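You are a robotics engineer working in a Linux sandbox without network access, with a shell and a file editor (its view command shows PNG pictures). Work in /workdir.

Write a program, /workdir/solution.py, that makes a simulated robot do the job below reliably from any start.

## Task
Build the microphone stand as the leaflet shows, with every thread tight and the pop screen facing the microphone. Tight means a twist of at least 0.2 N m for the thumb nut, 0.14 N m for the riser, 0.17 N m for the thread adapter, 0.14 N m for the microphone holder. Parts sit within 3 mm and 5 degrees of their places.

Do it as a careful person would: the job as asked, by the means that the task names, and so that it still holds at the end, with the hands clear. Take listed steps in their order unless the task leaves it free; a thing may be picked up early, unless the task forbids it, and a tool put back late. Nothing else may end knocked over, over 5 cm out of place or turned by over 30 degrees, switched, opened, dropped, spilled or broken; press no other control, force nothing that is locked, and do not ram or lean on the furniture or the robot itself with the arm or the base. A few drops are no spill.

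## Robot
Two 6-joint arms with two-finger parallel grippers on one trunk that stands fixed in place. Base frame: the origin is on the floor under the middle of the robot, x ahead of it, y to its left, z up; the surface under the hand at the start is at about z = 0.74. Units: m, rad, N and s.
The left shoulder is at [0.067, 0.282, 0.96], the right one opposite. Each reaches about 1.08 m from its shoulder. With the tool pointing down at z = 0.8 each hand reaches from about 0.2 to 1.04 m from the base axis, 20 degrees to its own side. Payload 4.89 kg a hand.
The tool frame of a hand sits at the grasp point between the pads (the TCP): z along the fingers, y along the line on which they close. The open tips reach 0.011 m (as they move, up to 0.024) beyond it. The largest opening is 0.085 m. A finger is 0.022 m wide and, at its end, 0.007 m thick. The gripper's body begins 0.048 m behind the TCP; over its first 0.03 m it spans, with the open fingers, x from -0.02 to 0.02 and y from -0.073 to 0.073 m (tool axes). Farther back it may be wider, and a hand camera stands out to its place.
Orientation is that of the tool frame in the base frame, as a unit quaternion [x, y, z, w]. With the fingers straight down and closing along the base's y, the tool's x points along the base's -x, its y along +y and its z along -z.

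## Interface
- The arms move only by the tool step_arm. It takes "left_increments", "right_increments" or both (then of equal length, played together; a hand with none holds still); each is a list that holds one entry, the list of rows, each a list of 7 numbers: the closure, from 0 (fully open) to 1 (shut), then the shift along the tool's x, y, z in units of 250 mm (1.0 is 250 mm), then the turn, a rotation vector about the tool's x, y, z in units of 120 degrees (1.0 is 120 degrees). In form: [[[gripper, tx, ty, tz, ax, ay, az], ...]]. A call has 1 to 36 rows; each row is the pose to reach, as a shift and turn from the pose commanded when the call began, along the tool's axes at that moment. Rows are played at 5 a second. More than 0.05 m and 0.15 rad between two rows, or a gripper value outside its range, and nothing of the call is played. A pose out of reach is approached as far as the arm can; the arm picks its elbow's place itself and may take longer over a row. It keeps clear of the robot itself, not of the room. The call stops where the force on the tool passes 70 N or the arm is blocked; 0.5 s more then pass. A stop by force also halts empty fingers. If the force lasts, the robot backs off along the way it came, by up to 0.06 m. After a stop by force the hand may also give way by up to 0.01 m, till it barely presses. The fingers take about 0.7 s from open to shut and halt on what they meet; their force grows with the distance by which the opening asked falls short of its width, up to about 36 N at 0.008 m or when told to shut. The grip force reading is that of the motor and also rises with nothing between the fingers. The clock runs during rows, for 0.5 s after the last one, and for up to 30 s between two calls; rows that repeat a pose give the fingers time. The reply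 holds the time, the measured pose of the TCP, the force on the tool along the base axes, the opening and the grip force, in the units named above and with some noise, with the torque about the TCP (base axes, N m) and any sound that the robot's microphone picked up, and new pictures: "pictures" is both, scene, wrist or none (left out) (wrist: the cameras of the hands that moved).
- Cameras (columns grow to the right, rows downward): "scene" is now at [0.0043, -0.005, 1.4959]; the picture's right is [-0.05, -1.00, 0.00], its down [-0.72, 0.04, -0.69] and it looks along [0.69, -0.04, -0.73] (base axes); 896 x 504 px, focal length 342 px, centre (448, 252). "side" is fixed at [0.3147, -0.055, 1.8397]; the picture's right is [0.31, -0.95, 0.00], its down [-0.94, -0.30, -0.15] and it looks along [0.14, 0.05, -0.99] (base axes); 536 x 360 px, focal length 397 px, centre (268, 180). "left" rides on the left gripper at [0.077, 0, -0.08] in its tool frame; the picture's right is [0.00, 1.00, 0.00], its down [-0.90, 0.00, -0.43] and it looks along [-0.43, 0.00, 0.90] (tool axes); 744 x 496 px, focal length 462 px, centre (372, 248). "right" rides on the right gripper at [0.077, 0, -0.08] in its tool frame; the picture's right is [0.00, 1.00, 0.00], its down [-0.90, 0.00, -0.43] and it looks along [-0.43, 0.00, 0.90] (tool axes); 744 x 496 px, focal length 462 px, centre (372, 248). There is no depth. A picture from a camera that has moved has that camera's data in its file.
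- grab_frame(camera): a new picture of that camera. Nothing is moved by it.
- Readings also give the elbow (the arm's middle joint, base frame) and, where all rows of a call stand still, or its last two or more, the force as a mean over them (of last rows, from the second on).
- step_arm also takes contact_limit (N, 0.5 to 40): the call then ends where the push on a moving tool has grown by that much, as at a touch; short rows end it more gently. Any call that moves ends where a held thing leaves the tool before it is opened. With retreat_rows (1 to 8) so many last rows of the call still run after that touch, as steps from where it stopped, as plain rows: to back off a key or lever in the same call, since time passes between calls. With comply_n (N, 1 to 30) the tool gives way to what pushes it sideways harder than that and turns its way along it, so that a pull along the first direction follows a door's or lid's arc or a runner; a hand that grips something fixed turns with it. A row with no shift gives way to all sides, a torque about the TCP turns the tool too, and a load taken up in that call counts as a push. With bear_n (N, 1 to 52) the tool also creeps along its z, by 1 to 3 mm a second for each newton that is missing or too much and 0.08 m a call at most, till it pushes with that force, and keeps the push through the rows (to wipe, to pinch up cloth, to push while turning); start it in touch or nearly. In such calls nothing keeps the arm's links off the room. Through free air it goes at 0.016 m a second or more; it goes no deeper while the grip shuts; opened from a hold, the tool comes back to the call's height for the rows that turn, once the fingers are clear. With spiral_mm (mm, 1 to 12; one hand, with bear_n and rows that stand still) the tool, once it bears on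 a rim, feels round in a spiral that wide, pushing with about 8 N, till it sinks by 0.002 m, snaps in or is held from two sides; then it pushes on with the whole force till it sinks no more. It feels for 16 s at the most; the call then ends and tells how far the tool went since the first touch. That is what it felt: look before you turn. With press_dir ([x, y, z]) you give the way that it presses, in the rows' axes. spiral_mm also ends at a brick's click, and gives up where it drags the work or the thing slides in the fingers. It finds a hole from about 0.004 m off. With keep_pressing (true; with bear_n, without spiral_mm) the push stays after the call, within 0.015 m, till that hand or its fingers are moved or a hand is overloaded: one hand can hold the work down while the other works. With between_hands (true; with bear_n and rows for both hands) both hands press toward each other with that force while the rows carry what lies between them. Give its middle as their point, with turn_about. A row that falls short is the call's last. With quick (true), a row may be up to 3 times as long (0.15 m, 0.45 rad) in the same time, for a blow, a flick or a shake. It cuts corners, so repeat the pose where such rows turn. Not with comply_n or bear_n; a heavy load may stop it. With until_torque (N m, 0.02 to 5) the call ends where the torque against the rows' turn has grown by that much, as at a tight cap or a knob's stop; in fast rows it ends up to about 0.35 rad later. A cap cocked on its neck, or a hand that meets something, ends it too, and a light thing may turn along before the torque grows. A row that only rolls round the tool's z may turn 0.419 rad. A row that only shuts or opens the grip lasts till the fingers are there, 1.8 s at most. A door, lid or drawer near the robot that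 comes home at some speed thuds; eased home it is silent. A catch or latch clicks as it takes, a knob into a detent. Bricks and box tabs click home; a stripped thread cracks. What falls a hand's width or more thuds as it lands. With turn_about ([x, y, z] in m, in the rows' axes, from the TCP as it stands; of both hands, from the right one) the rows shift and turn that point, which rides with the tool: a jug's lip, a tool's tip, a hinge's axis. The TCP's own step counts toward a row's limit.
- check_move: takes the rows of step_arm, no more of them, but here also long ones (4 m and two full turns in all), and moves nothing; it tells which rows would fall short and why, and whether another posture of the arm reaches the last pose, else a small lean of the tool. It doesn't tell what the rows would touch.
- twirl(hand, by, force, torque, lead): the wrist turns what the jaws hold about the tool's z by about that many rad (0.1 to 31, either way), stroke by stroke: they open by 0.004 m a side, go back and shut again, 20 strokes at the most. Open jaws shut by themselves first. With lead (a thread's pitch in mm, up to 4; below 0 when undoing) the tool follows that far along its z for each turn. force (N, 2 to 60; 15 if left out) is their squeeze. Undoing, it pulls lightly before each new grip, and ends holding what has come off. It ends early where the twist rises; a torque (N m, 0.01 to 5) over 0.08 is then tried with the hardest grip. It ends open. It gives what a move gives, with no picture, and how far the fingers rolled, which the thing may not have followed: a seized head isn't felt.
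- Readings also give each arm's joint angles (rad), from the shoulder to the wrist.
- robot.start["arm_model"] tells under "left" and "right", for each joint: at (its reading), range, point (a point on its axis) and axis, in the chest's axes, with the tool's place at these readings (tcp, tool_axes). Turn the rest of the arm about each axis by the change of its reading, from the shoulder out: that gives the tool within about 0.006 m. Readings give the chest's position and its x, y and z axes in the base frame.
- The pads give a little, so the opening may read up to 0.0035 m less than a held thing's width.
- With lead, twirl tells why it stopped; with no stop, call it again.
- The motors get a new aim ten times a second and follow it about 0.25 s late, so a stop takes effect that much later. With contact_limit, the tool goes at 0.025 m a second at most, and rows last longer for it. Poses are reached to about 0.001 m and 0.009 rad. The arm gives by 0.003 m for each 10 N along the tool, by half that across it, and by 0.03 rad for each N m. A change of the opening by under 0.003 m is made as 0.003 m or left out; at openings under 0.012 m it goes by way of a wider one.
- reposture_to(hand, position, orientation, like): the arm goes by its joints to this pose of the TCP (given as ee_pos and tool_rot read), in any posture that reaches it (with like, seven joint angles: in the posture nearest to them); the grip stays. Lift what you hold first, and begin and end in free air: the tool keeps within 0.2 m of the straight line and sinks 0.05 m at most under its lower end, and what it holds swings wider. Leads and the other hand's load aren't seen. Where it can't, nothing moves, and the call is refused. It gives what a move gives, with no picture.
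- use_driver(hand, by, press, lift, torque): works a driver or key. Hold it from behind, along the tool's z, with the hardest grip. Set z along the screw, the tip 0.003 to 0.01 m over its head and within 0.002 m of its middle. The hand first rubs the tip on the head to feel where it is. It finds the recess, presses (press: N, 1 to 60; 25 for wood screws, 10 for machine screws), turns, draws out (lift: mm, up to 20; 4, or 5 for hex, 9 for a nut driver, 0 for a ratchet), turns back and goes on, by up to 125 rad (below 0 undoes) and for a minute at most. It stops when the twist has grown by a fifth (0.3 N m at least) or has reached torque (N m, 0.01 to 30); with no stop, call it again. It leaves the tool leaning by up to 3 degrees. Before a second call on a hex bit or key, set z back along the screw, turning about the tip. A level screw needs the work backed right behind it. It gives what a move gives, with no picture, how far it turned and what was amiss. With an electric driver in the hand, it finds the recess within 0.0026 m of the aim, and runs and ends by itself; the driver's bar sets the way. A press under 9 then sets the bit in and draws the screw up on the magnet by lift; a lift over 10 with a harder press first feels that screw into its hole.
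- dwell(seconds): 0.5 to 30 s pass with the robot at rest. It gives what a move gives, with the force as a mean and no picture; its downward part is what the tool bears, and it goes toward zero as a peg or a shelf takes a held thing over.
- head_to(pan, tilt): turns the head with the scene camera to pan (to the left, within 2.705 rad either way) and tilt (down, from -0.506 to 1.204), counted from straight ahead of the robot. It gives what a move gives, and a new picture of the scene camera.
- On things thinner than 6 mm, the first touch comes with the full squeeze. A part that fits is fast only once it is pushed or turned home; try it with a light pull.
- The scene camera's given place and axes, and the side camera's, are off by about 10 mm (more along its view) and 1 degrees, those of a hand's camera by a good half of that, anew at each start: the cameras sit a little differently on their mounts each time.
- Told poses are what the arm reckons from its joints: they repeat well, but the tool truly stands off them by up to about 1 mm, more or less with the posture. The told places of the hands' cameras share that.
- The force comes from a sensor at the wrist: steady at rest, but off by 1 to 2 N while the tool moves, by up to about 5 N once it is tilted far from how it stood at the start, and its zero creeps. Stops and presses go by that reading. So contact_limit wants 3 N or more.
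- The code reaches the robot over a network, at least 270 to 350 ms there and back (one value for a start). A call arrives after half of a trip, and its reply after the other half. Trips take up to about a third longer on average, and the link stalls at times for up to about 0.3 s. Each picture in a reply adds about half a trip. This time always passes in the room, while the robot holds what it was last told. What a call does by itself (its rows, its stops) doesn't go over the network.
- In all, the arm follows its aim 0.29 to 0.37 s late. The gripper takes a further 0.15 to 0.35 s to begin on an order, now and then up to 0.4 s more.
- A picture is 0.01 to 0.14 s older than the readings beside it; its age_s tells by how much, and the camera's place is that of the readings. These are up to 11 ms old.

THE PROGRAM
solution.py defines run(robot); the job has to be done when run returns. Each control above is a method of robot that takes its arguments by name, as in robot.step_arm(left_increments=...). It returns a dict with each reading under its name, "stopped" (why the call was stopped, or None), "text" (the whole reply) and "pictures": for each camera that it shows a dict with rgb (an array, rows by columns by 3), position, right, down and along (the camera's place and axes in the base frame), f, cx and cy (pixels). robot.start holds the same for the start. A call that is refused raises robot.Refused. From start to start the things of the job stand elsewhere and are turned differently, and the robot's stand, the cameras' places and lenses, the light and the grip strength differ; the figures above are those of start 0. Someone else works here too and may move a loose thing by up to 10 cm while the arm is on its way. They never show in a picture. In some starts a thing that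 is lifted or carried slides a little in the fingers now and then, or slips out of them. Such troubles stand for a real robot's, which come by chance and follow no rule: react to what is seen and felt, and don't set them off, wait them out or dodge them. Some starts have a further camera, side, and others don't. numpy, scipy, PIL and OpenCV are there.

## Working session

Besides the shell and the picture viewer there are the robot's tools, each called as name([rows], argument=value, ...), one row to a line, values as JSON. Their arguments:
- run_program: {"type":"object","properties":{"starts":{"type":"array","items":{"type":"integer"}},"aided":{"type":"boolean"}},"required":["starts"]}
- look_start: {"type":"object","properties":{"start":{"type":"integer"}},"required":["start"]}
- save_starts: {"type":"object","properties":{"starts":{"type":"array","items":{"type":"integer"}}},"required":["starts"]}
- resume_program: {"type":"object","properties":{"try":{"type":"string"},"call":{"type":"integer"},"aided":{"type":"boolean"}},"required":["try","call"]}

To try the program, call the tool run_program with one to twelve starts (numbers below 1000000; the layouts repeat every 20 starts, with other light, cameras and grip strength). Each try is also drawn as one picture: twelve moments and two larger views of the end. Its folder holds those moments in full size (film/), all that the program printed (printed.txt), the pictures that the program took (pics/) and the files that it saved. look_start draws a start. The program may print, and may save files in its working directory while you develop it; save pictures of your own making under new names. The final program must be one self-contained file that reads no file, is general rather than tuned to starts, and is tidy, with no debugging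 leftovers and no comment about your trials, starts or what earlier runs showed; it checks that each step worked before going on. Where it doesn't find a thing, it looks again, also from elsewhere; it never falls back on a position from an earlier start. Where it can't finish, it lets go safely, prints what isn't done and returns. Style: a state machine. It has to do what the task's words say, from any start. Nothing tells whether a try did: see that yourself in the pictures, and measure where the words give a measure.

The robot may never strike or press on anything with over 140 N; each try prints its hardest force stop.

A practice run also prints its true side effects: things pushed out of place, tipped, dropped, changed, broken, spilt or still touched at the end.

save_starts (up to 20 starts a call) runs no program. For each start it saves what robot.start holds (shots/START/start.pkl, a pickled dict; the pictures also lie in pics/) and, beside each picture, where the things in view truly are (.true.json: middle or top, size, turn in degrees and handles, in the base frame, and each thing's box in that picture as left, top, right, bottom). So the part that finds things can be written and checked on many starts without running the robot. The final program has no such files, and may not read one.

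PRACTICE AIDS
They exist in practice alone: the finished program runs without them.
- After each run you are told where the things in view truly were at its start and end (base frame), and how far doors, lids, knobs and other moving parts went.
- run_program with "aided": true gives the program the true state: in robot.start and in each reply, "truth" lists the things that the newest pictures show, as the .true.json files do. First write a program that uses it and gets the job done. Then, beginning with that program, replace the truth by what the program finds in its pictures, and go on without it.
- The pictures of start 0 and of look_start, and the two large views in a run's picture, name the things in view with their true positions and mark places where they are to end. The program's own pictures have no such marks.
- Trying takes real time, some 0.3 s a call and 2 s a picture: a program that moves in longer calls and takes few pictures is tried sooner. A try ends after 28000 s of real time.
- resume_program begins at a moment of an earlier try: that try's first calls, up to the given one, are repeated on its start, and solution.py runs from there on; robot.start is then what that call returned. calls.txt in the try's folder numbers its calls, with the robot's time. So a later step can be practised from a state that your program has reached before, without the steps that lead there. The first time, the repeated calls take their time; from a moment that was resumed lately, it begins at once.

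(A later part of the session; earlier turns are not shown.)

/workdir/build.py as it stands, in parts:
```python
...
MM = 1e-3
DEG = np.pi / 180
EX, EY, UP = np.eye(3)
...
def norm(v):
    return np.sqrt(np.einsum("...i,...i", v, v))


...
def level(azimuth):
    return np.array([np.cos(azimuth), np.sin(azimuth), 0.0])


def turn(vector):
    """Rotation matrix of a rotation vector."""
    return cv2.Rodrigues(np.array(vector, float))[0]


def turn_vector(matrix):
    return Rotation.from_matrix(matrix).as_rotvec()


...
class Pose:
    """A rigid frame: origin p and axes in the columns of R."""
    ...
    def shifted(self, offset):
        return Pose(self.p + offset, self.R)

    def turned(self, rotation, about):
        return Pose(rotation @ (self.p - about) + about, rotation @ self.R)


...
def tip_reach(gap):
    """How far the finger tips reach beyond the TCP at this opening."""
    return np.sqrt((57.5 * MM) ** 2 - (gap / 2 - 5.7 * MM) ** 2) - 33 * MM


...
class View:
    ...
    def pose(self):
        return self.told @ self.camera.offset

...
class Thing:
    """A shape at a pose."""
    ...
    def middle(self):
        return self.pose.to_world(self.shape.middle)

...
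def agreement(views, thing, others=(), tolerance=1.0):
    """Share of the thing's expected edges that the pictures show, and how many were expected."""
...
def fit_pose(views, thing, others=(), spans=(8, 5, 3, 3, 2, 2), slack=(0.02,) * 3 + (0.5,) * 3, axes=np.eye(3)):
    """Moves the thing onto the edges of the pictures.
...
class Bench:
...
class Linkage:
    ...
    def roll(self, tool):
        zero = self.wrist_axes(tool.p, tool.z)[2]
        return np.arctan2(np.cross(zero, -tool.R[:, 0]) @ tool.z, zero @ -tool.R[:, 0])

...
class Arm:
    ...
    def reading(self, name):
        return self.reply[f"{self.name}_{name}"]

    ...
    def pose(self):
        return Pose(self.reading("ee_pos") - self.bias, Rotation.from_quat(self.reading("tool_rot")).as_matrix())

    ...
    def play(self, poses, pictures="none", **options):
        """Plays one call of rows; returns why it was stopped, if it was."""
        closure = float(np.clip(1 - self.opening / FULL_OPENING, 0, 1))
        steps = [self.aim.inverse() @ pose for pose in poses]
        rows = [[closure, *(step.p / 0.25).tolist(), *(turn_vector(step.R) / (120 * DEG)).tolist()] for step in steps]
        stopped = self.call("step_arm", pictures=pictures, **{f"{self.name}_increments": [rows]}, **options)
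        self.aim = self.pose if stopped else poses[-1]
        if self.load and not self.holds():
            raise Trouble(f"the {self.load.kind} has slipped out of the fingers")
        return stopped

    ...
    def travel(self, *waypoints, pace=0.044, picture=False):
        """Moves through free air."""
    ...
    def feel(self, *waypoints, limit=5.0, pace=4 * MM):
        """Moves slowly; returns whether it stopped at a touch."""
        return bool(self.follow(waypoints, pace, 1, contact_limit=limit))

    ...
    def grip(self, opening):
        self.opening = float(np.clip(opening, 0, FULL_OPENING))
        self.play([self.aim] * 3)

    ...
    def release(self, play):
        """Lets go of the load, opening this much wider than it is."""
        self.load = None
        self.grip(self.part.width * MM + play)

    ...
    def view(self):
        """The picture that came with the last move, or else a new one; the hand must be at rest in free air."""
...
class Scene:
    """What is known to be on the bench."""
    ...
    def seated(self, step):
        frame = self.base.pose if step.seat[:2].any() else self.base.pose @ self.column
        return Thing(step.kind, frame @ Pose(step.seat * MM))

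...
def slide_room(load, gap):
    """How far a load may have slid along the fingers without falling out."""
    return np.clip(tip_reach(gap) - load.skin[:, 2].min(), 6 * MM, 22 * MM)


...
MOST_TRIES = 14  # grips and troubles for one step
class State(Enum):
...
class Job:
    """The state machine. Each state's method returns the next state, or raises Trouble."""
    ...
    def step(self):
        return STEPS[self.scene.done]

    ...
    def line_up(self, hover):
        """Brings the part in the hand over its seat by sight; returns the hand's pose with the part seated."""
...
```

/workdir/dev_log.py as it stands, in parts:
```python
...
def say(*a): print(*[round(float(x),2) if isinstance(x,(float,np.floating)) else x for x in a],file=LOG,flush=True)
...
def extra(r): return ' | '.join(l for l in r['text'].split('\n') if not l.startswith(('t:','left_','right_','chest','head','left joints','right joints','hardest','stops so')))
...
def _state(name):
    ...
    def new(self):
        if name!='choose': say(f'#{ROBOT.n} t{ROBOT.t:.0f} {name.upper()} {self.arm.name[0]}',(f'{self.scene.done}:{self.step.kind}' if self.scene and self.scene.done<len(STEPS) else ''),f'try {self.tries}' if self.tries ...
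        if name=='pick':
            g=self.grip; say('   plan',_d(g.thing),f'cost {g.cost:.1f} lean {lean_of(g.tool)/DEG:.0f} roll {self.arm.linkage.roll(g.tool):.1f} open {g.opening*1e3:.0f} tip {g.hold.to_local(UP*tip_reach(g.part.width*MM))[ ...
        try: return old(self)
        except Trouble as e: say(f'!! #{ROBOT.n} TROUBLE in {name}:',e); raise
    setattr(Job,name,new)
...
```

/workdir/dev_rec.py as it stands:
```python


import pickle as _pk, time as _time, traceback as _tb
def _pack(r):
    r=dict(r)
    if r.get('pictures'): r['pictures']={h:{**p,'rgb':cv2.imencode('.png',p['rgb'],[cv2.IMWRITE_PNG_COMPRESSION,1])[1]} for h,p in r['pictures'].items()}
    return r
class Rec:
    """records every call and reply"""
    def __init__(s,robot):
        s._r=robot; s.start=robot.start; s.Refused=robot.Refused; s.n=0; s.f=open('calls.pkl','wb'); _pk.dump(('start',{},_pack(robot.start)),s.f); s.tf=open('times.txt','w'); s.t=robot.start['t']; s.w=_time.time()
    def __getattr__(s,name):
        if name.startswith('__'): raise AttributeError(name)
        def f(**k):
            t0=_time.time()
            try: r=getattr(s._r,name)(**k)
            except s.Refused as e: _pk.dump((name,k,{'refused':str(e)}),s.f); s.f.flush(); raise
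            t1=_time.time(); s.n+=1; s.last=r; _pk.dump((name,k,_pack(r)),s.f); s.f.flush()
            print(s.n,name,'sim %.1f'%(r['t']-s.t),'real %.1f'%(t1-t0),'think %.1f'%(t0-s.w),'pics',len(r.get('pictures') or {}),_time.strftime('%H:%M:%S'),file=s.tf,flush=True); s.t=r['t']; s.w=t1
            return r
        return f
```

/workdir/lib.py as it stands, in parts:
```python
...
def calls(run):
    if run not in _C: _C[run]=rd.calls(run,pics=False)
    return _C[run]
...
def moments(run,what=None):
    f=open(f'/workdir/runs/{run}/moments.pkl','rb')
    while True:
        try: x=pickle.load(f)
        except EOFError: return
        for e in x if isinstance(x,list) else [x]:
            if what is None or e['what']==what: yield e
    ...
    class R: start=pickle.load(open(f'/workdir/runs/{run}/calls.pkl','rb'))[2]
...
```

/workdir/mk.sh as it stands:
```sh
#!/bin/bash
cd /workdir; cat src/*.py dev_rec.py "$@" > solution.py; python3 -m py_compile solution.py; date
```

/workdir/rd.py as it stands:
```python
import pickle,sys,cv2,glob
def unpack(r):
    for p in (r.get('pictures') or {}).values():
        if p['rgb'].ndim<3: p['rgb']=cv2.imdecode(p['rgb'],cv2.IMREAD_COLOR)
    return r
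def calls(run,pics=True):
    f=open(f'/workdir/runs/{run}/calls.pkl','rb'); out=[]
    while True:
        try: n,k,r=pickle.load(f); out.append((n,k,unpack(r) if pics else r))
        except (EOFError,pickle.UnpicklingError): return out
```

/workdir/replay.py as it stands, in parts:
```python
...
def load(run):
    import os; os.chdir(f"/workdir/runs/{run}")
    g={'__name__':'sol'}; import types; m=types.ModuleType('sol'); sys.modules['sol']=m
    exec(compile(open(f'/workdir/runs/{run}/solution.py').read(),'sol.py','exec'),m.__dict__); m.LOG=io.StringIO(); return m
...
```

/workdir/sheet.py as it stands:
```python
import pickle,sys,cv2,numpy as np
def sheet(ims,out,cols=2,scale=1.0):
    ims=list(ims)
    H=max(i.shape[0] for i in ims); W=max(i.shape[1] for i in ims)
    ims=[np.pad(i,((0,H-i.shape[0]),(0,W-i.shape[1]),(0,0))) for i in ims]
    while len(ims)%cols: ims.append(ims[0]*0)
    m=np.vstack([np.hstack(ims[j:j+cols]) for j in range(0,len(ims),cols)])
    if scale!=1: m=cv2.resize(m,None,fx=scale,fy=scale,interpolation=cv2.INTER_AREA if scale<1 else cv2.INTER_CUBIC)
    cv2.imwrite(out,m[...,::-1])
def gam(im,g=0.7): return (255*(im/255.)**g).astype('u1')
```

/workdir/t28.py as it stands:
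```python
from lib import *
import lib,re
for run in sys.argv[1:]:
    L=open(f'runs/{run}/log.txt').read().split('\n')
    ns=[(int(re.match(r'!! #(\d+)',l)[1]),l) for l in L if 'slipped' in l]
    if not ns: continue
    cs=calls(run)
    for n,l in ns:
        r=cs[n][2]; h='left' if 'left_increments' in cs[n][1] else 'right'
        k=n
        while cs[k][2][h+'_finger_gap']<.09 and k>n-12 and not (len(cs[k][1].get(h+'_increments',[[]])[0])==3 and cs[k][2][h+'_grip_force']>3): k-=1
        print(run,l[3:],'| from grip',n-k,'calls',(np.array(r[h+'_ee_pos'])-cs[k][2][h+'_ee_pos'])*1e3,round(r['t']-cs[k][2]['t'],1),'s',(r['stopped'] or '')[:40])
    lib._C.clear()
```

```bash
cd /workdir && cat t25.py; cat src/a_geometry.py | sed -n 1,297p
```

```text
"""Monte Carlo of planning: python3 t25.py seed n kinds..."""
from lib import *
import lib,copy,os
seed,N=int(sys.argv[1]),int(sys.argv[2]); kinds=[k.replace('_',' ') for k in sys.argv[3:]]; rng=np.random.default_rng(seed)
RUNS=['017_start%d'%s for s in (23,31,35,36,37,38,42,44,46,49)]+['016_start%d'%s for s in (21,25,27,29,32,33)]
CH={r:list(moments(r,'choose')) for r in RUNS}; ARMS={r:arms_of(r) for r in RUNS}
def place(sc,kind,centre,half,tight,mode):
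    sp=np.concatenate([t.skin for t in sc.things]); sp=sp[sp[:,2]>sc.floor(sp)+1.5*MM]; tree=KDTree(sp)
    while True:
        tilt={'lie':90,'stand':0,'flip':180}[mode]*DEG
        R=turn(UP*rng.uniform(0,7))@turn(EX*tilt); t=Thing(kind,Pose(np.zeros(3),R),.8,mode!='lie')
        t.pose=t.pose.shifted(np.r_[centre[:2]+rng.uniform(-1,1,2)*half,0]-t.middle*[1,1,0])
        f=sc.floor(t.skin)
        if kind!='pop screen' and np.ptp(f)>MM: continue
        if kind=='pop screen' and np.ptp(f)>.01: continue
        t.pose=t.pose.shifted(UP*(f-t.skin[:,2]).max())
        d=tree.query(t.skin)[0].min()
        if 2*MM<d<tight and sc.bench.holds(t.skin,.01).all(): t.turn_up(); return t
def chain(sc,arms,step):
    out=[]
    for n in range(6):
        plan=plan_step(sc,arms,step)
        if plan is None: return out+['NOPLAN']
        arm,g=plan; th=g.thing; sp=Space(sc,arm,[th])
        d=f'{arm.name[0]}:{th.kind[:3]}{g.part.width:.0f} c{g.cost:.1f} l{lean_of(g.tool)/DEG:.0f}'
        try:
            Space(sc,arm).route(arm.park,g.tool.shifted(-g.tool.z*g.standoff),g.opening)
            load_=Thing(th.kind,g.hold)
            goal=plan_mount(sp,step,g.part,g.hold)[1].shifted(UP*(step.entry+8)*MM+UP*slide_room(load_,g.part.width*MM)) if g.place is None else g.place.shifted(UP*.03)
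            sp.route(g.tool.shifted(UP*.03),goal@g.hold.inverse(),g.part.width*MM,load_)
        except Trouble: d+=' NOROUTE'
        if g.place is None: return out+[d]
        out.append(d+f'>{g.place.tilt/DEG:.0f}'); sc.loose.remove(th)
        t=Thing(th.kind,g.place,.8)
        if PARTS[t.kind].flat: t.pose=Pose(np.r_[t.middle[:2],0]); 
        t.pose=t.pose.shifted(UP*(sc.floor(t.skin)-t.skin[:,2]).max()); t.standing=t.kind!='pop screen' and abs(t.pose.z[2])>.99; t.turn_up(); sc.loose.append(t)
    return out+['LOOP']
def case(i):
    global rng
    rng=np.random.default_rng([seed,i]); kind=kinds[i%len(kinds)]; run=RUNS[rng.integers(len(RUNS))]
    es=[e for e in CH[run] if e['scene']['done']<len(STEPS) and STEPS[e['scene']['done']].kind==kind and any(t['kind']==kind for t in e['scene']['loose'])]
    e=es[-1]; sc=scene_of(e); sc.failed=[]; sc.loose=[t for t in sc.loose if t.kind!=kind]
    tray=sc.fixtures[TRAYS[kind not in('bush','plate','washer','nut')]]
    mode='lie' if kind=='pop screen' else 'stand' if kind in('washer','collar','plate') else rng.choice(['lie','lie','lie','stand','flip'] if kind!='microphone' else ['lie','stand'])
    where=rng.choice(['tray','tray','base','block'] if tray.kind=='collar tray' else ['tray','tray','base'])
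    c,h={'tray':(tray.pose.p,.15),'base':(sc.base.pose.p,.12),'block':(sc.in_block(0).p,.05)}[where]
    if kind=='pop screen': where='any'; c,h=(tray.pose.p+sc.base.pose.p)/2,.2
    t=place(sc,kind,c,h,1 if kind=='pop screen' else .02,mode); sc.loose.append(t)
    return run,kind,mode,where,t,sc
if __name__=='__main__':
  for i in (range(N) if not os.environ.get("IDS") else map(int,os.environ["IDS"].split())):
    run,kind,mode,where,t,sc=case(i); t0=time.time(); rb=norm((t.middle-sc.base.pose.p)[:2])
    print(seed,i,run[-2:],kind,mode,where,t.middle[:2],f'r{rb*1e3:.0f}',' | '.join(chain(sc,ARMS[run],STEPS[sc.done])),f'{time.time()-t0:.0f}s',flush=True)
"""Builds the microphone stand of the leaflet with a two-armed robot.

The hand cameras are calibrated on the stand base, every part is found by fitting its shape to the
pictures, and each leaflet step runs through the states find, pick, (stand up), mount and verify.
Lengths are in metres, except in the part drawings and gripper outlines, which are in millimetres.
"""
from collections import Counter
from dataclasses import dataclass, field, replace
from enum import Enum, auto
from functools import cached_property
from itertools import islice, product

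import cv2
import numpy as np
from scipy.spatial import KDTree
from scipy.spatial.transform import Rotation

# ------------------------------------------------------------------------------------------------
# Geometry
# ------------------------------------------------------------------------------------------------

MM = 1e-3
DEG = np.pi / 180
EX, EY, UP = np.eye(3)
TOOL_DOWN = np.diag([-1.0, 1.0, -1.0])


def norm(v):
    return np.sqrt(np.einsum("...i,...i", v, v))


def unit(v):
    return v / np.maximum(norm(v), 1e-12)[..., None]


def wrap(angle, period=2 * np.pi):
    return (angle + period / 2) % period - period / 2


def angle_between(a, b):
    return np.arctan2(norm(np.cross(a, b)), np.dot(a, b))


def heading(v):
    return np.arctan2(v[1], v[0])


def level(azimuth):
    return np.array([np.cos(azimuth), np.sin(azimuth), 0.0])


def turn(vector):
    """Rotation matrix of a rotation vector."""
    return cv2.Rodrigues(np.array(vector, float))[0]


def turn_vector(matrix):
    return Rotation.from_matrix(matrix).as_rotvec()


def swing(a, b):
    """The smallest rotation that takes direction a to direction b."""
    axis = np.cross(a, b)
    if norm(axis) < 1e-9:
        axis = np.cross(a, EX if abs(a[0]) < 0.9 else EY)
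    return turn(unit(axis) * angle_between(a, b))


class Pose:
    """A rigid frame: origin p and axes in the columns of R."""

    def __init__(self, p=(0, 0, 0), R=np.eye(3)):
        self.p, self.R = np.array(p, float), np.array(R, float)

    def __matmul__(self, other):
        return Pose(self.R @ other.p + self.p, self.R @ other.R)

    @property
    def z(self):
        return self.R[:, 2]

    @property
    def tilt(self):
        return angle_between(self.z, UP)

    def inverse(self):
        return Pose(-self.R.T @ self.p, self.R.T)

    def to_world(self, points):
        return np.asarray(points) @ self.R.T + self.p

    def to_local(self, points):
        return (np.asarray(points) - self.p) @ self.R

    def shifted(self, offset):
        return Pose(self.p + offset, self.R)

    def turned(self, rotation, about):
        return Pose(rotation @ (self.p - about) + about, rotation @ self.R)


def angle_from(a, b):
    """The angle by which one pose is turned from another."""
    return norm(turn_vector(a.R.T @ b.R))


def circle(radius, centre=(0, 0), start=0.0, stop=2 * np.pi, count=24):
    angles = np.linspace(start, stop, count, endpoint=stop - start < 2 * np.pi)
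    return np.c_[np.cos(angles), np.sin(angles)] * radius + centre


def square(side, centre=(0, 0)):
    return np.array([(1, 1), (-1, 1), (-1, -1), (1, -1)]) * side / 2 + centre


# ------------------------------------------------------------------------------------------------
# Shapes: solids with the edges that a camera sees of them
# ------------------------------------------------------------------------------------------------

def fill(image, pixels, convex=False):
    corners = np.round(np.clip(pixels, -4000, 4000) * 8).astype(np.int32)
    cv2.fillPoly(image, [cv2.convexHull(corners) if convex else corners], 1, shift=3)


class Stencil:
    """Tells which points of a plane lie inside an outline with holes."""

    CELL = 0.1 * MM

    def __init__(self, outline, holes=()):
        self.low = outline.min(0) - 3 * self.CELL
        width, height = ((outline.max(0) - self.low) / self.CELL).astype(int) + 4
        image = np.zeros((height, width), np.uint8)
        for value, loop in [(1, outline)] + [(0, hole) for hole in holes]:
            cv2.fillPoly(image, [np.round((loop - self.low) / self.CELL).astype(np.int32)], value)
        self.image = cv2.erode(image, np.ones((5, 5), np.uint8)) > 0

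    def inside(self, a, b):
        column = np.clip(((a - self.low[0]) / self.CELL + 0.5).astype(int), 0, self.image.shape[1] - 1)
        row = np.clip(((b - self.low[1]) / self.CELL + 0.5).astype(int), 0, self.image.shape[0] - 1)
        return self.image[row, column]


def outward_normals(loop):
    """Normals of the sides of a counter-clockwise polygon."""
    along = unit(np.roll(loop, -1, 0) - loop)
    return np.c_[along[:, 1], -along[:, 0]]


class Lathe:
    """A body of revolution; its (radius, height) profile runs counter-clockwise."""

    def __init__(self, profile, frame=Pose()):
        self.profile, self.frame = np.array(profile, float) * MM, frame
        self.normals = outward_normals(self.profile)
        self.stencil = Stencil(np.where(self.profile[:, :1] > 0, self.profile, self.profile - [MM, 0]))
        self.rings = np.array([np.c_[circle(radius), np.full(24, height)] for radius, height in self.profile])

    def paint(self, image, project):
        rings = project(self.frame.to_world(self.rings))
        for i in np.flatnonzero(self.normals[:, 0] > 0.1):
            fill(image, np.concatenate([rings[i], rings[(i + 1) % len(rings)]]), convex=True)

    def inside(self, points):
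        return self.stencil.inside(np.hypot(points[..., 0], points[..., 1]), points[..., 2])

    def creases(self, spacing):
        """Rows of point, tangent and the normals of the two faces that meet there."""
        rows = []
        for i, (radius, height) in enumerate(self.profile):
            if radius > 0:
                ring = np.pad(circle(1.0, count=max(12, int(2 * np.pi * radius / spacing))), ((0, 0), (0, 1)))
                faces = [ring * n[0] + UP * n[1] for n in (self.normals[i - 1], self.normals[i])]
                rows.append(np.stack([ring * radius + UP * height, np.cross(UP, ring), *faces], 1))
        return np.concatenate(rows)

    def sides(self, spacing):
        """Rows of radius, height and normal along the outer walls."""
        rows = []
        for a, b, normal in zip(self.profile, np.roll(self.profile, -1, 0), self.normals):
            if normal[0] > 0.1 and a[0] + b[0] > 0:
                count = int(norm(b - a) / spacing + 0.5)
                rows += [[*(a + (b - a) * (k + 0.5) / count), *normal] for k in range(count)]
        return np.array(rows).reshape(-1, 4)

    def skin(self, spacing):
        points = []
        for a, b in zip(self.profile, np.roll(self.profile, -1, 0)):
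            for radius, height in np.linspace(a, b, int(norm(b - a) / spacing) + 1, endpoint=False):
                ring = circle(radius, count=int(2 * np.pi * radius / spacing) + 1)
                points.append(np.c_[ring, np.full(len(ring), height)])
        return np.concatenate(points)


class Prism:
    """A counter-clockwise outline with holes, drawn out between two heights."""

    def __init__(self, outline, bottom, top, holes=(), frame=Pose()):
        self.loops = [np.array(outline) * MM] + [np.array(hole)[::-1] * MM for hole in holes]
        self.bottom, self.top, self.frame = bottom * MM, top * MM, frame
        self.stencil = Stencil(self.loops[0], self.loops[1:])

    def paint(self, image, project):
        for height in np.linspace(self.bottom, self.top, 3):
            fill(image, project(self.frame.to_world(np.c_[self.loops[0], np.full(len(self.loops[0]), height)])))

    def inside(self, points):
        within = (points[..., 2] > self.bottom + 0.2 * MM) & (points[..., 2] < self.top - 0.2 * MM)
        return within & self.stencil.inside(points[..., 0], points[..., 1])

    def creases(self, spacing):
        rows = []
        for loop in self.loops:
            normals = np.pad(outward_normals(loop), ((0, 0), (0, 1)))
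            corners = np.pad(loop, ((0, 0), (0, 1)))
            for i, (a, b) in enumerate(zip(corners, np.roll(corners, -1, 0))):
                count = max(1, int(norm(b - a) / spacing))
                for k in range(count):
                    point = a + (b - a) * (k + 0.5) / count
                    rows.append([point + UP * self.top, unit(b - a), normals[i], UP])
                    rows.append([point + UP * self.bottom, unit(b - a), normals[i], -UP])
                if normals[i - 1] @ normals[i] < 0.5:
                    heights = np.arange(self.bottom + spacing, self.top - spacing / 2, spacing)
                    rows += [[a + UP * height, UP, normals[i - 1], normals[i]] for height in heights]
        return np.array(rows)

    def sides(self, spacing):
        return np.zeros((0, 4))

    def skin(self, spacing):
        low, high = self.loops[0].min(0), self.loops[0].max(0)
        x, y = np.meshgrid(*[np.arange(a + spacing / 2, b, spacing) for a, b in zip(low, high)])
        face = np.stack([x, y, np.full_like(x, self.top)], -1)[self.stencil.inside(x, y)]
        return np.concatenate([face, self.creases(spacing)[:, 0]])


class Shape:
    """A rigid union of solids. Its origin is the middle of its underside, and its z points up."""

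    def __init__(self, *solids, spacing=1.5 * MM):
        self.solids = solids
        self.round = all(isinstance(s, Lathe) and not s.frame.p.any() for s in solids)
        self.walls = [solid.sides(spacing) for solid in solids]
        creases = []
        for solid in solids:
            rows = solid.creases(spacing) @ solid.frame.R.T
            rows[:, 0] += solid.frame.p
            creases.append(rows)
        self.creases = np.concatenate(creases)
        self.skin = np.concatenate([s.frame.to_world(s.skin(2.5 * spacing)) for s in solids])
        self.height = self.skin[:, 2].max()
        self.radius = norm(self.skin[:, :2]).max()
        self.middle = UP * self.height / 2
        self.reach = norm(self.skin - self.middle).max()

    def inside(self, points):
        return np.any([solid.inside(solid.frame.to_local(points)) for solid in self.solids], 0)

    def hides(self, points, eye):
        """Which of the points this shape hides from the eye; all in the shape's own frame."""
        rays = unit(eye - points)
        closest = np.einsum("ij,ij->i", self.middle - points, rays)
        miss = norm(points + rays * closest[:, None] - self.middle)
        near = np.flatnonzero((miss < self.reach) & (closest > -self.reach))
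        hidden = np.zeros(len(points), bool)
        if len(near):
            half = np.sqrt(self.reach ** 2 - miss[near] ** 2)
            first, last = np.maximum(closest[near] - half, 0.5 * MM), closest[near] + half
            steps = first[:, None] + np.maximum(last - first, 0)[:, None] * np.linspace(0, 1, 36) ** 1.5
            hidden[near] = self.inside(points[near, None] + rays[near, None] * steps[..., None]).any(1)
        return hidden

    def edges(self, eye):
        """Points, tangents and weights of the edges that face the eye, hidden ones included."""
        point, tangent, first, second = self.creases.transpose(1, 0, 2)
        sight = unit(eye - point)
        facing = np.stack([np.einsum("ij,ij->i", sight, n) for n in (first, second)]) > 0
        bend = np.einsum("ij,ij->i", first, second)
        weight = np.where(facing[0] != facing[1], 1.0, (0.2 * (bend < 0.3) + 0.2 * (bend < 0.75)) * facing[0])
        if self.round:  # an outer rim hardly shows against the shape's own shoulder
            rims = np.flatnonzero((weight == 1) & (np.einsum("ij,ij->i", (first + second)[:, :2], point[:, :2]) > 0))
            behind = point[rims, None] - sight[rims, None] * np.arange(3, 16, 3)[:, None] * MM
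            weight[rims[self.inside(behind).any(1)]] = 0.2
        parts = [(point[weight > 0], tangent[weight > 0], weight[weight > 0])]
        for solid, wall in zip(self.solids, self.walls):
            local = solid.frame.to_local(eye)
            radius, height, outward, upward = wall.T
            cosine = (radius - upward * (local[2] - height) / outward) / max(norm(local[:2]), 1e-9)
            seen = np.abs(cosine) < 1
            for sign in (-1, 1):
                angle = heading(local) + sign * np.arccos(cosine[seen])
                ring = np.c_[np.cos(angle), np.sin(angle), np.zeros_like(angle)]
                rim = ring * radius[seen, None] + UP * height[seen, None]
                along = UP * outward[seen, None] - ring * upward[seen, None]
                parts.append((solid.frame.to_world(rim), along @ solid.frame.R.T, np.ones(len(rim))))
        return [np.concatenate(column) for column in zip(*parts)]
```

```bash
cd /workdir && OMP_NUM_THREADS=1 python3 t28.py $(cd runs; ls -d 01[5-8]_*) 2>&1 | sed 's/has slipped out of the fingers//; s/TROUBLE in//' | cut -c1-170; grep -h "   load" runs/01[6-8]*/log.txt | wc -l; for f in runs/01[6-8]*/log.txt; do awk -v f=${f:5:11} '/ (MOUNT|SET_DOWN) /{k=$5} /   load /{s=$0; gsub(/[\[\]]/," ",s); split(s,a," "); if (a[4]>1.5||a[4]<-1.5||a[2]>1.8||a[2]<-1.8) printf "%s %s(%s,%s) ", substr(f,10), k, a[2], a[4]}' $f; done
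```

```text
015_start10 #45  pick: the washer  | from grip 1 calls [-0.1  0.9  8. ] 1.6 s stopped in row 4 (left hand): the held t
016_start21 #86  mount: the bush  | from grip 2 calls [ 16.  -24.7  50.2] 4.6 s stopped in row 4 (left hand): the held t
016_start29 #30  mount: the bush  | from grip 2 calls [ -75.8 -270.    67.4] 9.5 s stopped in row 28 (left hand): the held 
016_start29 #106  pick: the bush  | from grip 10 calls [  57.3 -118.3   10.1] 35.8 s stopped in row 6 (left hand): the held t
016_start32 #39  mount: the bush  | from grip 2 calls [   5.2 -205.8   67.7] 7.6 s 
016_start32 #209  pick: the nut  | from grip 1 calls [ 0.  -0.1 20.4] 1.9 s stopped in row 7 (left hand): the held t
016_start34 #170  set_down: the nut  | from grip 2 calls [ 32.  -31.8  56.6] 6.0 s stopped in row 12 (left hand): the held 
016_start34 #273  pick: the nut  | from grip 1 calls [ 0.1  0.  30. ] 2.7 s stopped in row 10 (left hand): the held 
017_start20 #116  pick: the bush  | from grip 1 calls [-0.4  0.  16.3] 1.9 s stopped in row 6 (left hand): the held t
017_start31 #149  mount: the nut  | from grip 2 calls [  8.8 -57.8  64.6] 5.1 s stopped in row 7 (left hand): the held t
017_start36 #41  mount: the bush  | from grip 4 calls [ 37.8 -80.4  22.8] 13.1 s stopped in row 14 (left hand): the held 
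017_start38 #30  mount: the bush  | from grip 2 calls [ 13.6 -91.   79.6] 5.8 s stopped in row 9 (left hand): the held t
017_start38 #93  mount: the bush  | from grip 2 calls [  39.5 -235.7   65.8] 9.3 s stopped in row 27 (left hand): the held 
017_start42 #93  set_down: the bush  | from grip 4 calls [207.2 -69.2  -0.5] 13.4 s stopped in row 10 (left hand): the force
018_start50 #121  mount: the washer  | from grip 2 calls [ -40.1 -150.7   53.4] 6.2 s stopped in row 11 (left hand): the held 
018_start50 #374  pick: the pop screen  | from grip 1 calls [-0.4  0.  25.3] 2.2 s stopped in row 8 (left hand): the held t
018_start52 #274  pick: the collar  | from grip 1 calls [-0.3 -0.6 27.7] 2.4 s stopped in row 9 (right hand): the held 
819
21 15:adapter(-0.1,-2.6) 24 19:pop(2.7,-0.) 24 19:pop(2.4,0.) 24 19:pop(2.9,-0.) 24 19:pop(2.3,-0.) 32 4:bush(-2.9,2.9) 23 19:pop(2.7,0.3) 36 4:bush(-0.1,2.5) 36 13:riser(-0.1,2.6) 38 14:collar(0.,3.9) 38 14:collar(-0.5,4.7) 48 19:pop(1.3,-2.7) 48 19:pop(0.9,-3.) 50 13:riser(-0.1,2.) 50 17:microphone(0.1,10.3) 50 19:pop(1.1,-2.9) 53 0:bush(0.1,-1.7) 53 18:windscreen(0.2,-2.4) 53 18:windscreen(-0.,-4.4) 
```

```bash
cd /workdir && (OMP_NUM_THREADS=1 timeout 560 python3 t25.py 5 60 bush washer nut > o1.txt 2>&1 &  OMP_NUM_THREADS=1 timeout 560 python3 t25.py 6 60 bush washer nut collar > o2.txt 2>&1; wait); cat o1.txt o2.txt | wc -l; cat o1.txt o2.txt | grep "NOPLAN\|LOOP\|NOROUTE" | cut -c1-150; cat o1.txt o2.txt | awk '{print $4,$6}' | sort | uniq -c
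```

```text
120
5 8 44 nut flip tray [0.73 0.28] r314 NOPLAN 2s
5 9 32 bush stand base [ 0.59 -0.01] r39 NOPLAN 25s
5 28 27 washer stand base [ 0.54 -0.02] r41 NOPLAN 26s
5 34 44 washer stand base [ 0.63 -0.04] r19 NOPLAN 24s
5 37 46 washer stand base [ 0.62 -0.03] r36 NOPLAN 23s
5 39 33 bush lie base [0.81 0.  ] r95 NOPLAN 3s
5 44 46 nut flip tray [0.73 0.3 ] r340 NOPLAN 4s
5 47 33 nut stand base [ 0.71 -0.03] r44 NOPLAN 32s
5 52 44 washer stand base [0.62 0.01] r38 NOPLAN 24s
6 2 46 nut flip tray [0.57 0.38] r420 NOPLAN 2s
6 14 32 nut flip base [0.64 0.08] r133 NOPLAN 2s
6 23 31 collar stand base [ 0.74 -0.02] r51 NOPLAN 26s
6 58 37 nut flip tray [0.61 0.2 ] r282 NOPLAN 7s
     15 bush base
     20 bush tray
      5 collar base
      3 collar block
      7 collar tray
     18 nut base
     17 nut tray
     10 washer base
     25 washer tray
```

```bash
cd /workdir && cat > t32.py <<'E'
from lib import *
res={0:[],1:[]}
for run in ['018_start52','018_start41','018_start43','018_start48','017_start38','017_start44']:
  Cs=rd.calls(run,pics=False)
  for mode in (0,1):
   C={};age={};M={}
   for n,(name,k,r) in enumerate(Cs):
    if 'refused' in r: continue
    for h in('left','right'):
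        P=Pose(np.array(r[h+'_ee_pos']),Rotation.from_quat(r[h+'_tool_rot']).as_matrix())
        if n==0 or (name=='twirl' and k['hand']==h) or (h+'_increments' in k and (r['stopped'] or 'bear_n' in k)): C[h]=P; age[h]=0
        elif h+'_increments' in k:
            s=np.array(k[h+'_increments'][0][-1]); S=Pose(s[1:4]*.25,turn(s[4:]*120*DEG))
            if mode==0: C[h]=C[h]@S
            else: R=M[h].R; C[h]=Pose(C[h].p+R@S.p,R@S.R@R.T@C[h].R)
            if abs(s[1:]).max()>1e-9:
                age[h]+=1
                if norm(np.array(r[h+'_force']))<2: res[mode].append((age[h],norm(S.p)*1e3,*(P.p-C[h].p)*1e3,*turn_vector(P.R@C[h].R.T)*1e3))
        M[h]=P
for mode in (0,1):
  a=np.array(res[mode]); print('mode',mode)
  for lo,hi in [(1,2),(2,3),(3,5),(5,8),(8,12),(12,20),(20,99)]:
    m=(a[:,0]>=lo)&(a[:,0]<hi); print(lo,hi,m.sum(),a[m,2:].mean(0),a[m,2:].std(0))
E
OMP_NUM_THREADS=1 python3 t32.py
```

```text
mode 0
1 2 81 [-0.15  0.02  0.02 -0.02 -0.3   0.56] [0.31 0.26 0.33 1.77 1.82 1.96]
2 3 79 [-0.02 -0.07  0.01  0.06 -0.22 -0.5 ] [0.74 0.55 0.46 2.83 3.   3.45]
3 5 183 [-0.1  -0.02  0.06  0.29 -0.58 -0.33] [0.69 0.43 0.47 3.34 3.37 3.42]
5 8 206 [-0.1   0.01 -0.02  0.13 -0.27  0.07] [0.57 0.44 0.44 3.31 3.46 3.16]
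8 12 186 [-0.02 -0.02  0.09  0.28 -0.69  0.21] [0.59 0.57 0.7  3.36 3.21 3.08]
12 20 235 [ 0.03  0.03  0.05  0.06 -1.11  0.17] [0.71 0.77 0.76 3.41 3.53 2.89]
20 99 451 [-0.02 -0.05  0.05  0.84 -0.63 -0.27] [0.42 0.37 0.61 3.23 3.02 2.7 ]
mode 1
1 2 81 [-0.15  0.02  0.02 -0.02 -0.3   0.56] [0.31 0.27 0.33 1.77 1.82 1.96]
2 3 79 [ 0.01 -0.13  0.02  0.21  0.04 -0.53] [0.7  0.55 0.5  2.98 3.36 3.61]
3 5 183 [-0.   -0.11  0.08  0.38 -0.13 -0.41] [0.7  0.62 0.57 3.9  4.   3.52]
5 8 206 [ 0.19 -0.15 -0.02  0.2  -0.12  0.06] [1.03 0.88 0.74 5.4  5.01 3.41]
8 12 186 [ 0.37 -0.22 -0.07  0.02 -0.1   0.09] [1.33 1.34 1.22 7.59 6.7  3.31]
12 20 235 [ 0.6  -0.16 -0.08 -0.16  0.79  0.27] [1.88 1.72 1.54 9.42 7.74 3.29]
20 99 451 [ 0.49  0.2  -0.62  1.87 -0.66 -0.24] [ 2.52  1.6   2.91 13.11 14.71  2.95]
```

```bash
cd /workdir && cat > dev_res.py <<'E'

def restore(robot,old,n):
    """the job as it stood at a choose moment of an earlier try"""
    global LOG,ROBOT,JOB
    LOG=open('log.txt','w'); first=_pk.load(open(f'/workdir/runs/{old}/calls.pkl','rb'))[2]
    for k in ('arm_model','chest position'):
        if k not in robot.start: robot.start[k]=first[k]
    ROBOT=robot=Rec(robot); JOB=job=Job(robot)
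    f=open(f'/workdir/runs/{old}/moments.pkl','rb'); es=[]
    while True:
        try: es.append(_pk.load(f))
        except EOFError: break
    T=lambda d: Thing(d['kind'],Pose(*d['pose']),d['match'],d['standing'])
    e=[e for e in es if e['what']=='choose' and e['n']==n][-1]; s=e['scene']
    job.scene=Scene(Bench(*s['bench']),T(s['base']),{k:T(t) for k,t in s['fixtures'].items()},[T(t) for t in s['loose']],s['done'],[],Pose(*s['column']))
    for arm in job.arms:
        v=[v for x in es for v in x.get('views',[]) if v['hand']==arm.name][-1]; c=arm.camera
        c.offset,c.zoom,c.wood,c.calibrated,c.mount=Pose(*v['offset']),v['zoom'],v['wood'],True,Pose(*v['mount'])
        if arm.name==e['hand']: job.arm=arm
    return job
def go_on(job,state=State.CHOOSE,until=lambda job,state:False):
    while state is not State.END and not until(job,state):
        try: state=getattr(job,state.name.lower())()
        except Trouble as trouble:
            job.tries+=1; state=State.RECOVER if job.tries<MOST_TRIES else State.FINISH
    return state
E
cat > exp_4.py <<'E'

def collar_fit(job):
    arm,sc=job.arm,job.scene; seat=sc.seated(job.step).pose
    arm.travel(arm.linkage.tool(seat.p+UP*.055,-UP,arm.linkage.roll(arm.aim)),pace=.015,picture=True); v=arm.view(); fits=[]
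    for rise in (0,3,6,9,12):
        for x,y in [(0,0)]+[(15*np.cos(a),15*np.sin(a)) for a in np.arange(6)*np.pi/3]*(rise>0):
            t=Thing('collar',seat@Pose(UP*rise*MM,turn(np.array([x,y,0])*DEG)))
            fit_pose([v],t,sc.stand,(6,4,3,2,2),(.0006,.0006,.002,.1,.1,.1)); t.match=agreement([v],t,sc.stand)[0]; fits.append(t)
    t=max(fits,key=lambda t:t.match); say('   FIT',(t.middle-seat.p-UP*2.6*MM)*1e3,'tilt',t.pose.tilt/DEG,'m',t.match); return t
def press_home(job,t):
    arm,sc=job.arm,job.scene; seat=sc.seated(job.step).pose; gap=14*MM
    tool=arm.linkage.tool(seat.p+UP*(5.2*MM+tip_reach(gap)),-UP,arm.linkage.roll(arm.aim))
    arm.grip(gap); arm.feel(tool.shifted(UP*.02)); r=arm.feel(tool.shifted(-UP*MM),limit=8,pace=2*MM)
    say('   PRESS',r,(arm.pose.p-tool.p)*1e3,np.array(arm.reading('force')))
    arm.feel(tool.shifted(UP*.03)); arm.grip(39*MM)
def run(robot):
  try:
    job=restore(robot,'018_start52',246); rng=np.random.default_rng(1); sc=job.scene; step=job.step; entry=step.entry*MM
    for trial in range(27):
        variant=trial%3; job.tries=0
        state=go_on(job,until=lambda j,s:s is State.MOUNT)
        if state is not State.MOUNT or job.step is not step: break
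        arm=job.arm; tool=job.line_up(UP*(entry+8*MM+slide_room(arm.load,arm.gap))); true=tool
        off=level(rng.uniform(0,7))*(0.9*MM if variant<2 else 0); tool=tool.shifted(off); seat=sc.seated(step).pose.p
        say('TRIAL',trial,'variant',variant,'off',tool.R.T@off*1e3)
        arm.feel(tool.shifted(UP*(entry+8*MM)))
        arm.aim=arm.aim.shifted((arm.pose.p-arm.aim.p)/2)
        low=tool.shifted(UP*.3*MM)
        try:
            if variant==0: r=arm.feel(low,limit=12)
            elif variant==1:
                sense=-np.sign(arm.linkage.roll(tool)) or 1; axis=(tool@arm.load.pose).p
                rows=[tool.shifted(UP*(entry+h*MM)) for h in (5,2.5)]
                rows+=[tool.turned(turn(-UP*sense*.14*k),axis).shifted(UP*(entry+(1-.5*k)*MM)) for k in range(1,17)]
                rows+=[tool.turned(turn(-UP*sense*.14*(16+k)),axis).shifted(UP*(entry-(7+1.67*k)*MM)) for k in range(1,5)]
                r=arm.play(rows+rows[-1:],contact_limit=12)
            else:
                arm.feel(tool.shifted(UP*(entry+2*MM))); p=arm.pose.p
                r=arm.play([arm.aim]*10,bear_n=3.0); say('   BEAR',(arm.pose.p-p)*1e3,extra(arm.reply)); arm.aim=arm.pose
            say('   RESULT',variant,bool(r),true.R.T@((arm.pose@arm.load.pose).p-seat)*1e3,np.array(arm.reading('force')))
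        except Trouble as e: say('   TROUBLE',e)
        arm.release(9*MM); t=collar_fit(job)
        for k in range(3):
            if t.middle[2]-seat[2]>5*MM: press_home(job,t); t=collar_fit(job)
        if t.match<.45 or t.middle[2]-seat[2]>5*MM: say('LOST'); break
        sc.failed.clear(); sc.loose.append(Thing('collar',sc.seated(step).pose,.6,True))
  except Exception: say(_tb.format_exc()); raise
E
./mk.sh dev_log.py dev_mom.py dev_res.py exp_4.py; sed -n 244,248p runs/018_start52/calls.txt | cut -c1-120; head -3 runs/018_start52/calls.txt | cut -c1-120
```

```text
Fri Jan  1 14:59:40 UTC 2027
244 1491.1 s twirl
245 1536.5 s twirl
246 1539.3 s step_arm
247 1543.0 s step_arm
248 1545.0 s step_arm
1 4.2 s step_arm
2 7.4 s step_arm
3 11.0 s step_arm
```

resume_program(try="018_start52", call=246)

```text
start 52: the program ran to its end; ended at 2287 s after 266 calls; force stops 0; side effects: none; picture: runs/019_start52/film.png
truly, at the start (base frame, m): stand base middle [0.562, -0.033, 0.771], turned 115.0 degrees; three-armed plate middle [0.644, 0.162, 0.763], turned 112.0 degrees; rubber bush middle [0.472, 0.199, 0.755], turned -119.0 degrees; rubber bush middle [0.595, 0.384, 0.746], turned 1.0 degrees; load washer middle [0.46, 0.255, 0.758], turned -90.0 degrees; rubber bush middle [0.637, 0.383, 0.746], turned -115.0 degrees; rubber bush middle [0.49, 0.324, 0.755], turned 75.0 degrees; load washer middle [0.515, 0.255, 0.758], turned -90.0 degrees; rubber bush middle [0.453, 0.291, 0.755], turned -174.0 degrees; rubber bush middle [0.508, 0.149, 0.755], turned 88.0 degrees; load washer middle [0.57, 0.255, 0.758], turned -90.0 degrees; blue collar middle [0.478, -0.28, 0.758], turned -90.0 degrees; grey microphone middle [0.538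, -0.336, 0.798], turned 146.0 degrees; blue windscreen middle [0.614, -0.381, 0.771], turned 149.0 degrees; pop screen middle [0.658, -0.251, 0.865], turned -90.0 degrees; thumb nut middle [0.468, 0.388, 0.747], turned 69.0 degrees
truly, at the end (base frame, m): stand base middle [0.562, -0.033, 0.771], turned 115.0 degrees; three-armed plate middle [0.549, -0.039, 0.786], turned 116.0 degrees; rubber bush middle [0.513, -0.056, 0.766], turned -123.0 degrees; rubber bush middle [0.513, -0.056, 0.784], turned -50.0 degrees; load washer middle [0.513, -0.056, 0.792], turned -80.0 degrees; rubber bush middle [0.606, -0.064, 0.784], turned -78.0 degrees; rubber bush middle [0.566, 0.021, 0.766], turned -18.0 degrees; load washer middle [0.606, -0.064, 0.792], turned 98.0 degrees; rubber bush middle [0.566, 0.021, 0.784], turned 164.0 degrees; rubber bush middle [0.606, -0.064, 0.766], turned -83.0 degrees; load washer middle [0.566, 0.02, 0.792], turned -158.0 degrees; blue collar middle [0.561, -0.032, 0.833], turned -46.0 degrees; grey microphone middle [0.538, -0.496, 0.789], turned 131.0 degrees; blue windscreen middle [0.614, -0.381, 0.771], turned 149.0 degrees; pop screen middle [0.658, -0.251, 0.865], turned -90.0 degrees; thumb nut middle [0.606, -0.064, 0.801], turned -169.0 degrees
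```

```bash
cd /workdir && grep "TRIAL\|RESULT\|BEAR\|FIT\|PRESS\|TROUBLE\|LOST" runs/019_start52/log.txt | tr -s ' ' | awk '/^TRIAL/{printf "\n"} {printf "%s |", $0}' | sed 's/TRIAL //; s/variant/v/; s/RESULT . //' | cut -c1-330
```

```text
0 v 0 off [0.8 0.4 0. ] | False [0.7 0.2 0. ] [ 0.5 0.1 -0.2] | FIT [-0.5 0. -0.5] tilt 0.56 m 0.83 |
1 v 1 off [-0.9 -0.1 -0. ] | False [-0.7 0.3 -0.5] [ 0.4 -0.4 -0.5] | FIT [ 0.2 0.2 -0.7] tilt 1.1 m 0.83 |
2 v 2 off [0. 0. 0.] | BEAR [ 0. 0.2 -12.4]  | False [ 0.2 -0.6 -3.1] [ 0.5 -0.4 -0.2] | FIT [ 0.1 -0.1 -0.5] tilt 0.71 m 0.83 |
3 v 0 off [-0.9 -0.1 -0. ] | True [-1.6 0.3 -8.8] [ 0.7 0.4 -0.2] | FIT [ 0.7 0.1 11. ] tilt 18.46 m 0.54 | PRESS False [ 0.4 0.1 -1. ] [ 0.2 -0.7 0.1] | FIT [-0.2 0. -0.9] tilt 0.71 m 0.79 |
4 v 1 off [0.2 0.9 0. ] | False [0.4 0.6 0. ] [ 1.1 -2. -0.3] | FIT [-0.1 0.3 -0.1] tilt 1.38 m 0.81 |
5 v 2 off [0. 0. 0.] | BEAR [ -0.1 -0.3 -12.4]  | False [-0. -0.9 -3.6] [-0.3 0.5 -0.1] | FIT [ 0.3 -0.1 -0.2] tilt 0.28 m 0.81 |
6 v 0 off [-0.5 -0.7 -0. ] | True [ -1. -0.9 -11.6] [ 1. -0.2 -0.7] | FIT [-0.3 0.4 -0.6] tilt 0.58 m 0.82 |
7 v 1 off [0.7 0.6 0. ] | False [ 0.4 -0.1 -0.5] [ 1.2 -0.4 -0.3] | FIT [-0.1 -0.3 0.2] tilt 1.68 m 0.78 |
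8 v 2 off [0. 0. 0.] | BEAR [ 0. 0. -11.3]  | False [-0. -0.2 -4.7] [ 0.4 -0.4 -0.2] | FIT [ 0.3 -0.2 -0.1] tilt 0.69 m 0.82 |
9 v 0 off [-0.9 -0.2 -0. ] | False [-0.2 -0.2 0.2] [0. 0. 0.8] | FIT [ 0.2 0. -0.3] tilt 0.68 m 0.83 |
10 v 1 off [-0.1 -0.9 -0. ] | False [-0.1 -0.4 -0.4] [ 0.8 -0.1 0.9] | FIT [ 0.2 -0.3 -0.3] tilt 1.5 m 0.8 |
11 v 2 off [0. 0. 0.] | BEAR [-0.6 -0.1 -3.2]  | False [ -0.3 0.3 -12.5] [ 0. -0.5 2.6] | FIT [-0.1 -0.1 -1. ] tilt 0.85 m 0.82 |
12 v 0 off [0.3 0.9 0. ] | False [0.4 0.5 0.1] [ 0.5 -0.3 0.4] | FIT [-0.3 0.6 -0.4] tilt 0.67 m 0.81 |
13 v 1 off [-0.3 -0.8 -0. ] | False [-0.7 -0.3 -0.2] [ 0.1 -0.3 0.3] | FIT [ 0.2 0.1 -0.8] tilt 1.43 m 0.83 |
14 v 2 off [0. 0. 0.] | BEAR [ -0.2 0.1 -10.7]  | False [ 1. 0.2 -5.5] [ 0.3 0. -0.3] | FIT [-0.2 0.2 -0.9] tilt 0.52 m 0.83 |
15 v 0 off [0.8 0.4 0. ] | False [ 0.5 -0.1 -0.4] [ 0.2 -0.4 -0.3] | FIT [ 0.1 0.1 -0.1] tilt 0.69 m 0.83 |
16 v 1 off [-0.8 0.4 0. ] | False [-0.6 0.1 -0.5] [-0.1 0. -0.4] | FIT [ 0.1 0.6 -0.9] tilt 0.95 m 0.84 |
17 v 2 off [0. 0. 0.] | BEAR [ 0.1 0. -10.4]  | False [-0.6 -0.1 -5.5] [-0.1 0. 0.5] | FIT [0.3 0.1 0. ] tilt 0.74 m 0.84 |
18 v 0 off [-0.5 0.8 0. ] | True [ -0.5 0.3 -12.2] [-0.3 -0.7 0.7] | FIT [-0. 0. -0.6] tilt 0.95 m 0.83 |
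19 v 1 off [-0.2 0.9 0. ] | False [ 0.1 0.5 -0.1] [-0.6 -3.1 1. ] | FIT [-0.1 0.5 -0.1] tilt 0.58 m 0.82 |
20 v 2 off [0. 0. 0.] | BEAR [ -0.1 0.2 -12.3]  | False [-0.3 0.2 -3.4] [-0.1 1. 0.7] | FIT [ 0.1 0.2 -0. ] tilt 0.76 m 0.79 |
21 v 0 off [-0. 0.9 0. ] | True [ -0.3 0.6 -12.1] [-0.3 0.2 0.2] | FIT [ 0.3 -0.3 -0.2] tilt 0.81 m 0.83 |
22 v 1 off [0.9 0.2 0. ] | False [ 1.5 -0.1 0.2] [ 0. -0.2 -0.7] | FIT [-0.3 -0.3 0.7] tilt 1.41 m 0.8 |
23 v 2 off [0. 0. 0.] | BEAR [ 0.1 0.1 -11.7]  | False [-0.2 0.3 -4.3] [ 0. -0.4 -0.4] | FIT [ 0. 0.5 -0.2] tilt 0.46 m 0.81 |
24 v 0 off [-0.9 0. -0. ] | True [-1.4 -0.3 -8. ] [-0.3 -0.5 0.9] | FIT [ 0. -0.1 8.1] tilt 1.21 m 0.37 | PRESS True [-0.4 -0.6 13.8] [ 0. 0.2 -0.1] | FIT [0.2 0.1 0.1] tilt 0.76 m 0.82 |
25 v 1 off [ 0.1 -0.9 -0. ] | False [ 0.5 -0.6 -0.1] [0.2 0.1 0.3] | FIT [-0. -0.9 0.3] tilt 1.46 m 0.79 |
26 v 2 off [0. 0. 0.] | BEAR [ -0.3 -0.1 -11.8]  | False [ 0.1 0.3 -4.1] [-0.9 0.1 0.1] | FIT [-0.3 0.3 -0.8] tilt 0.72 m 0.82 |
```

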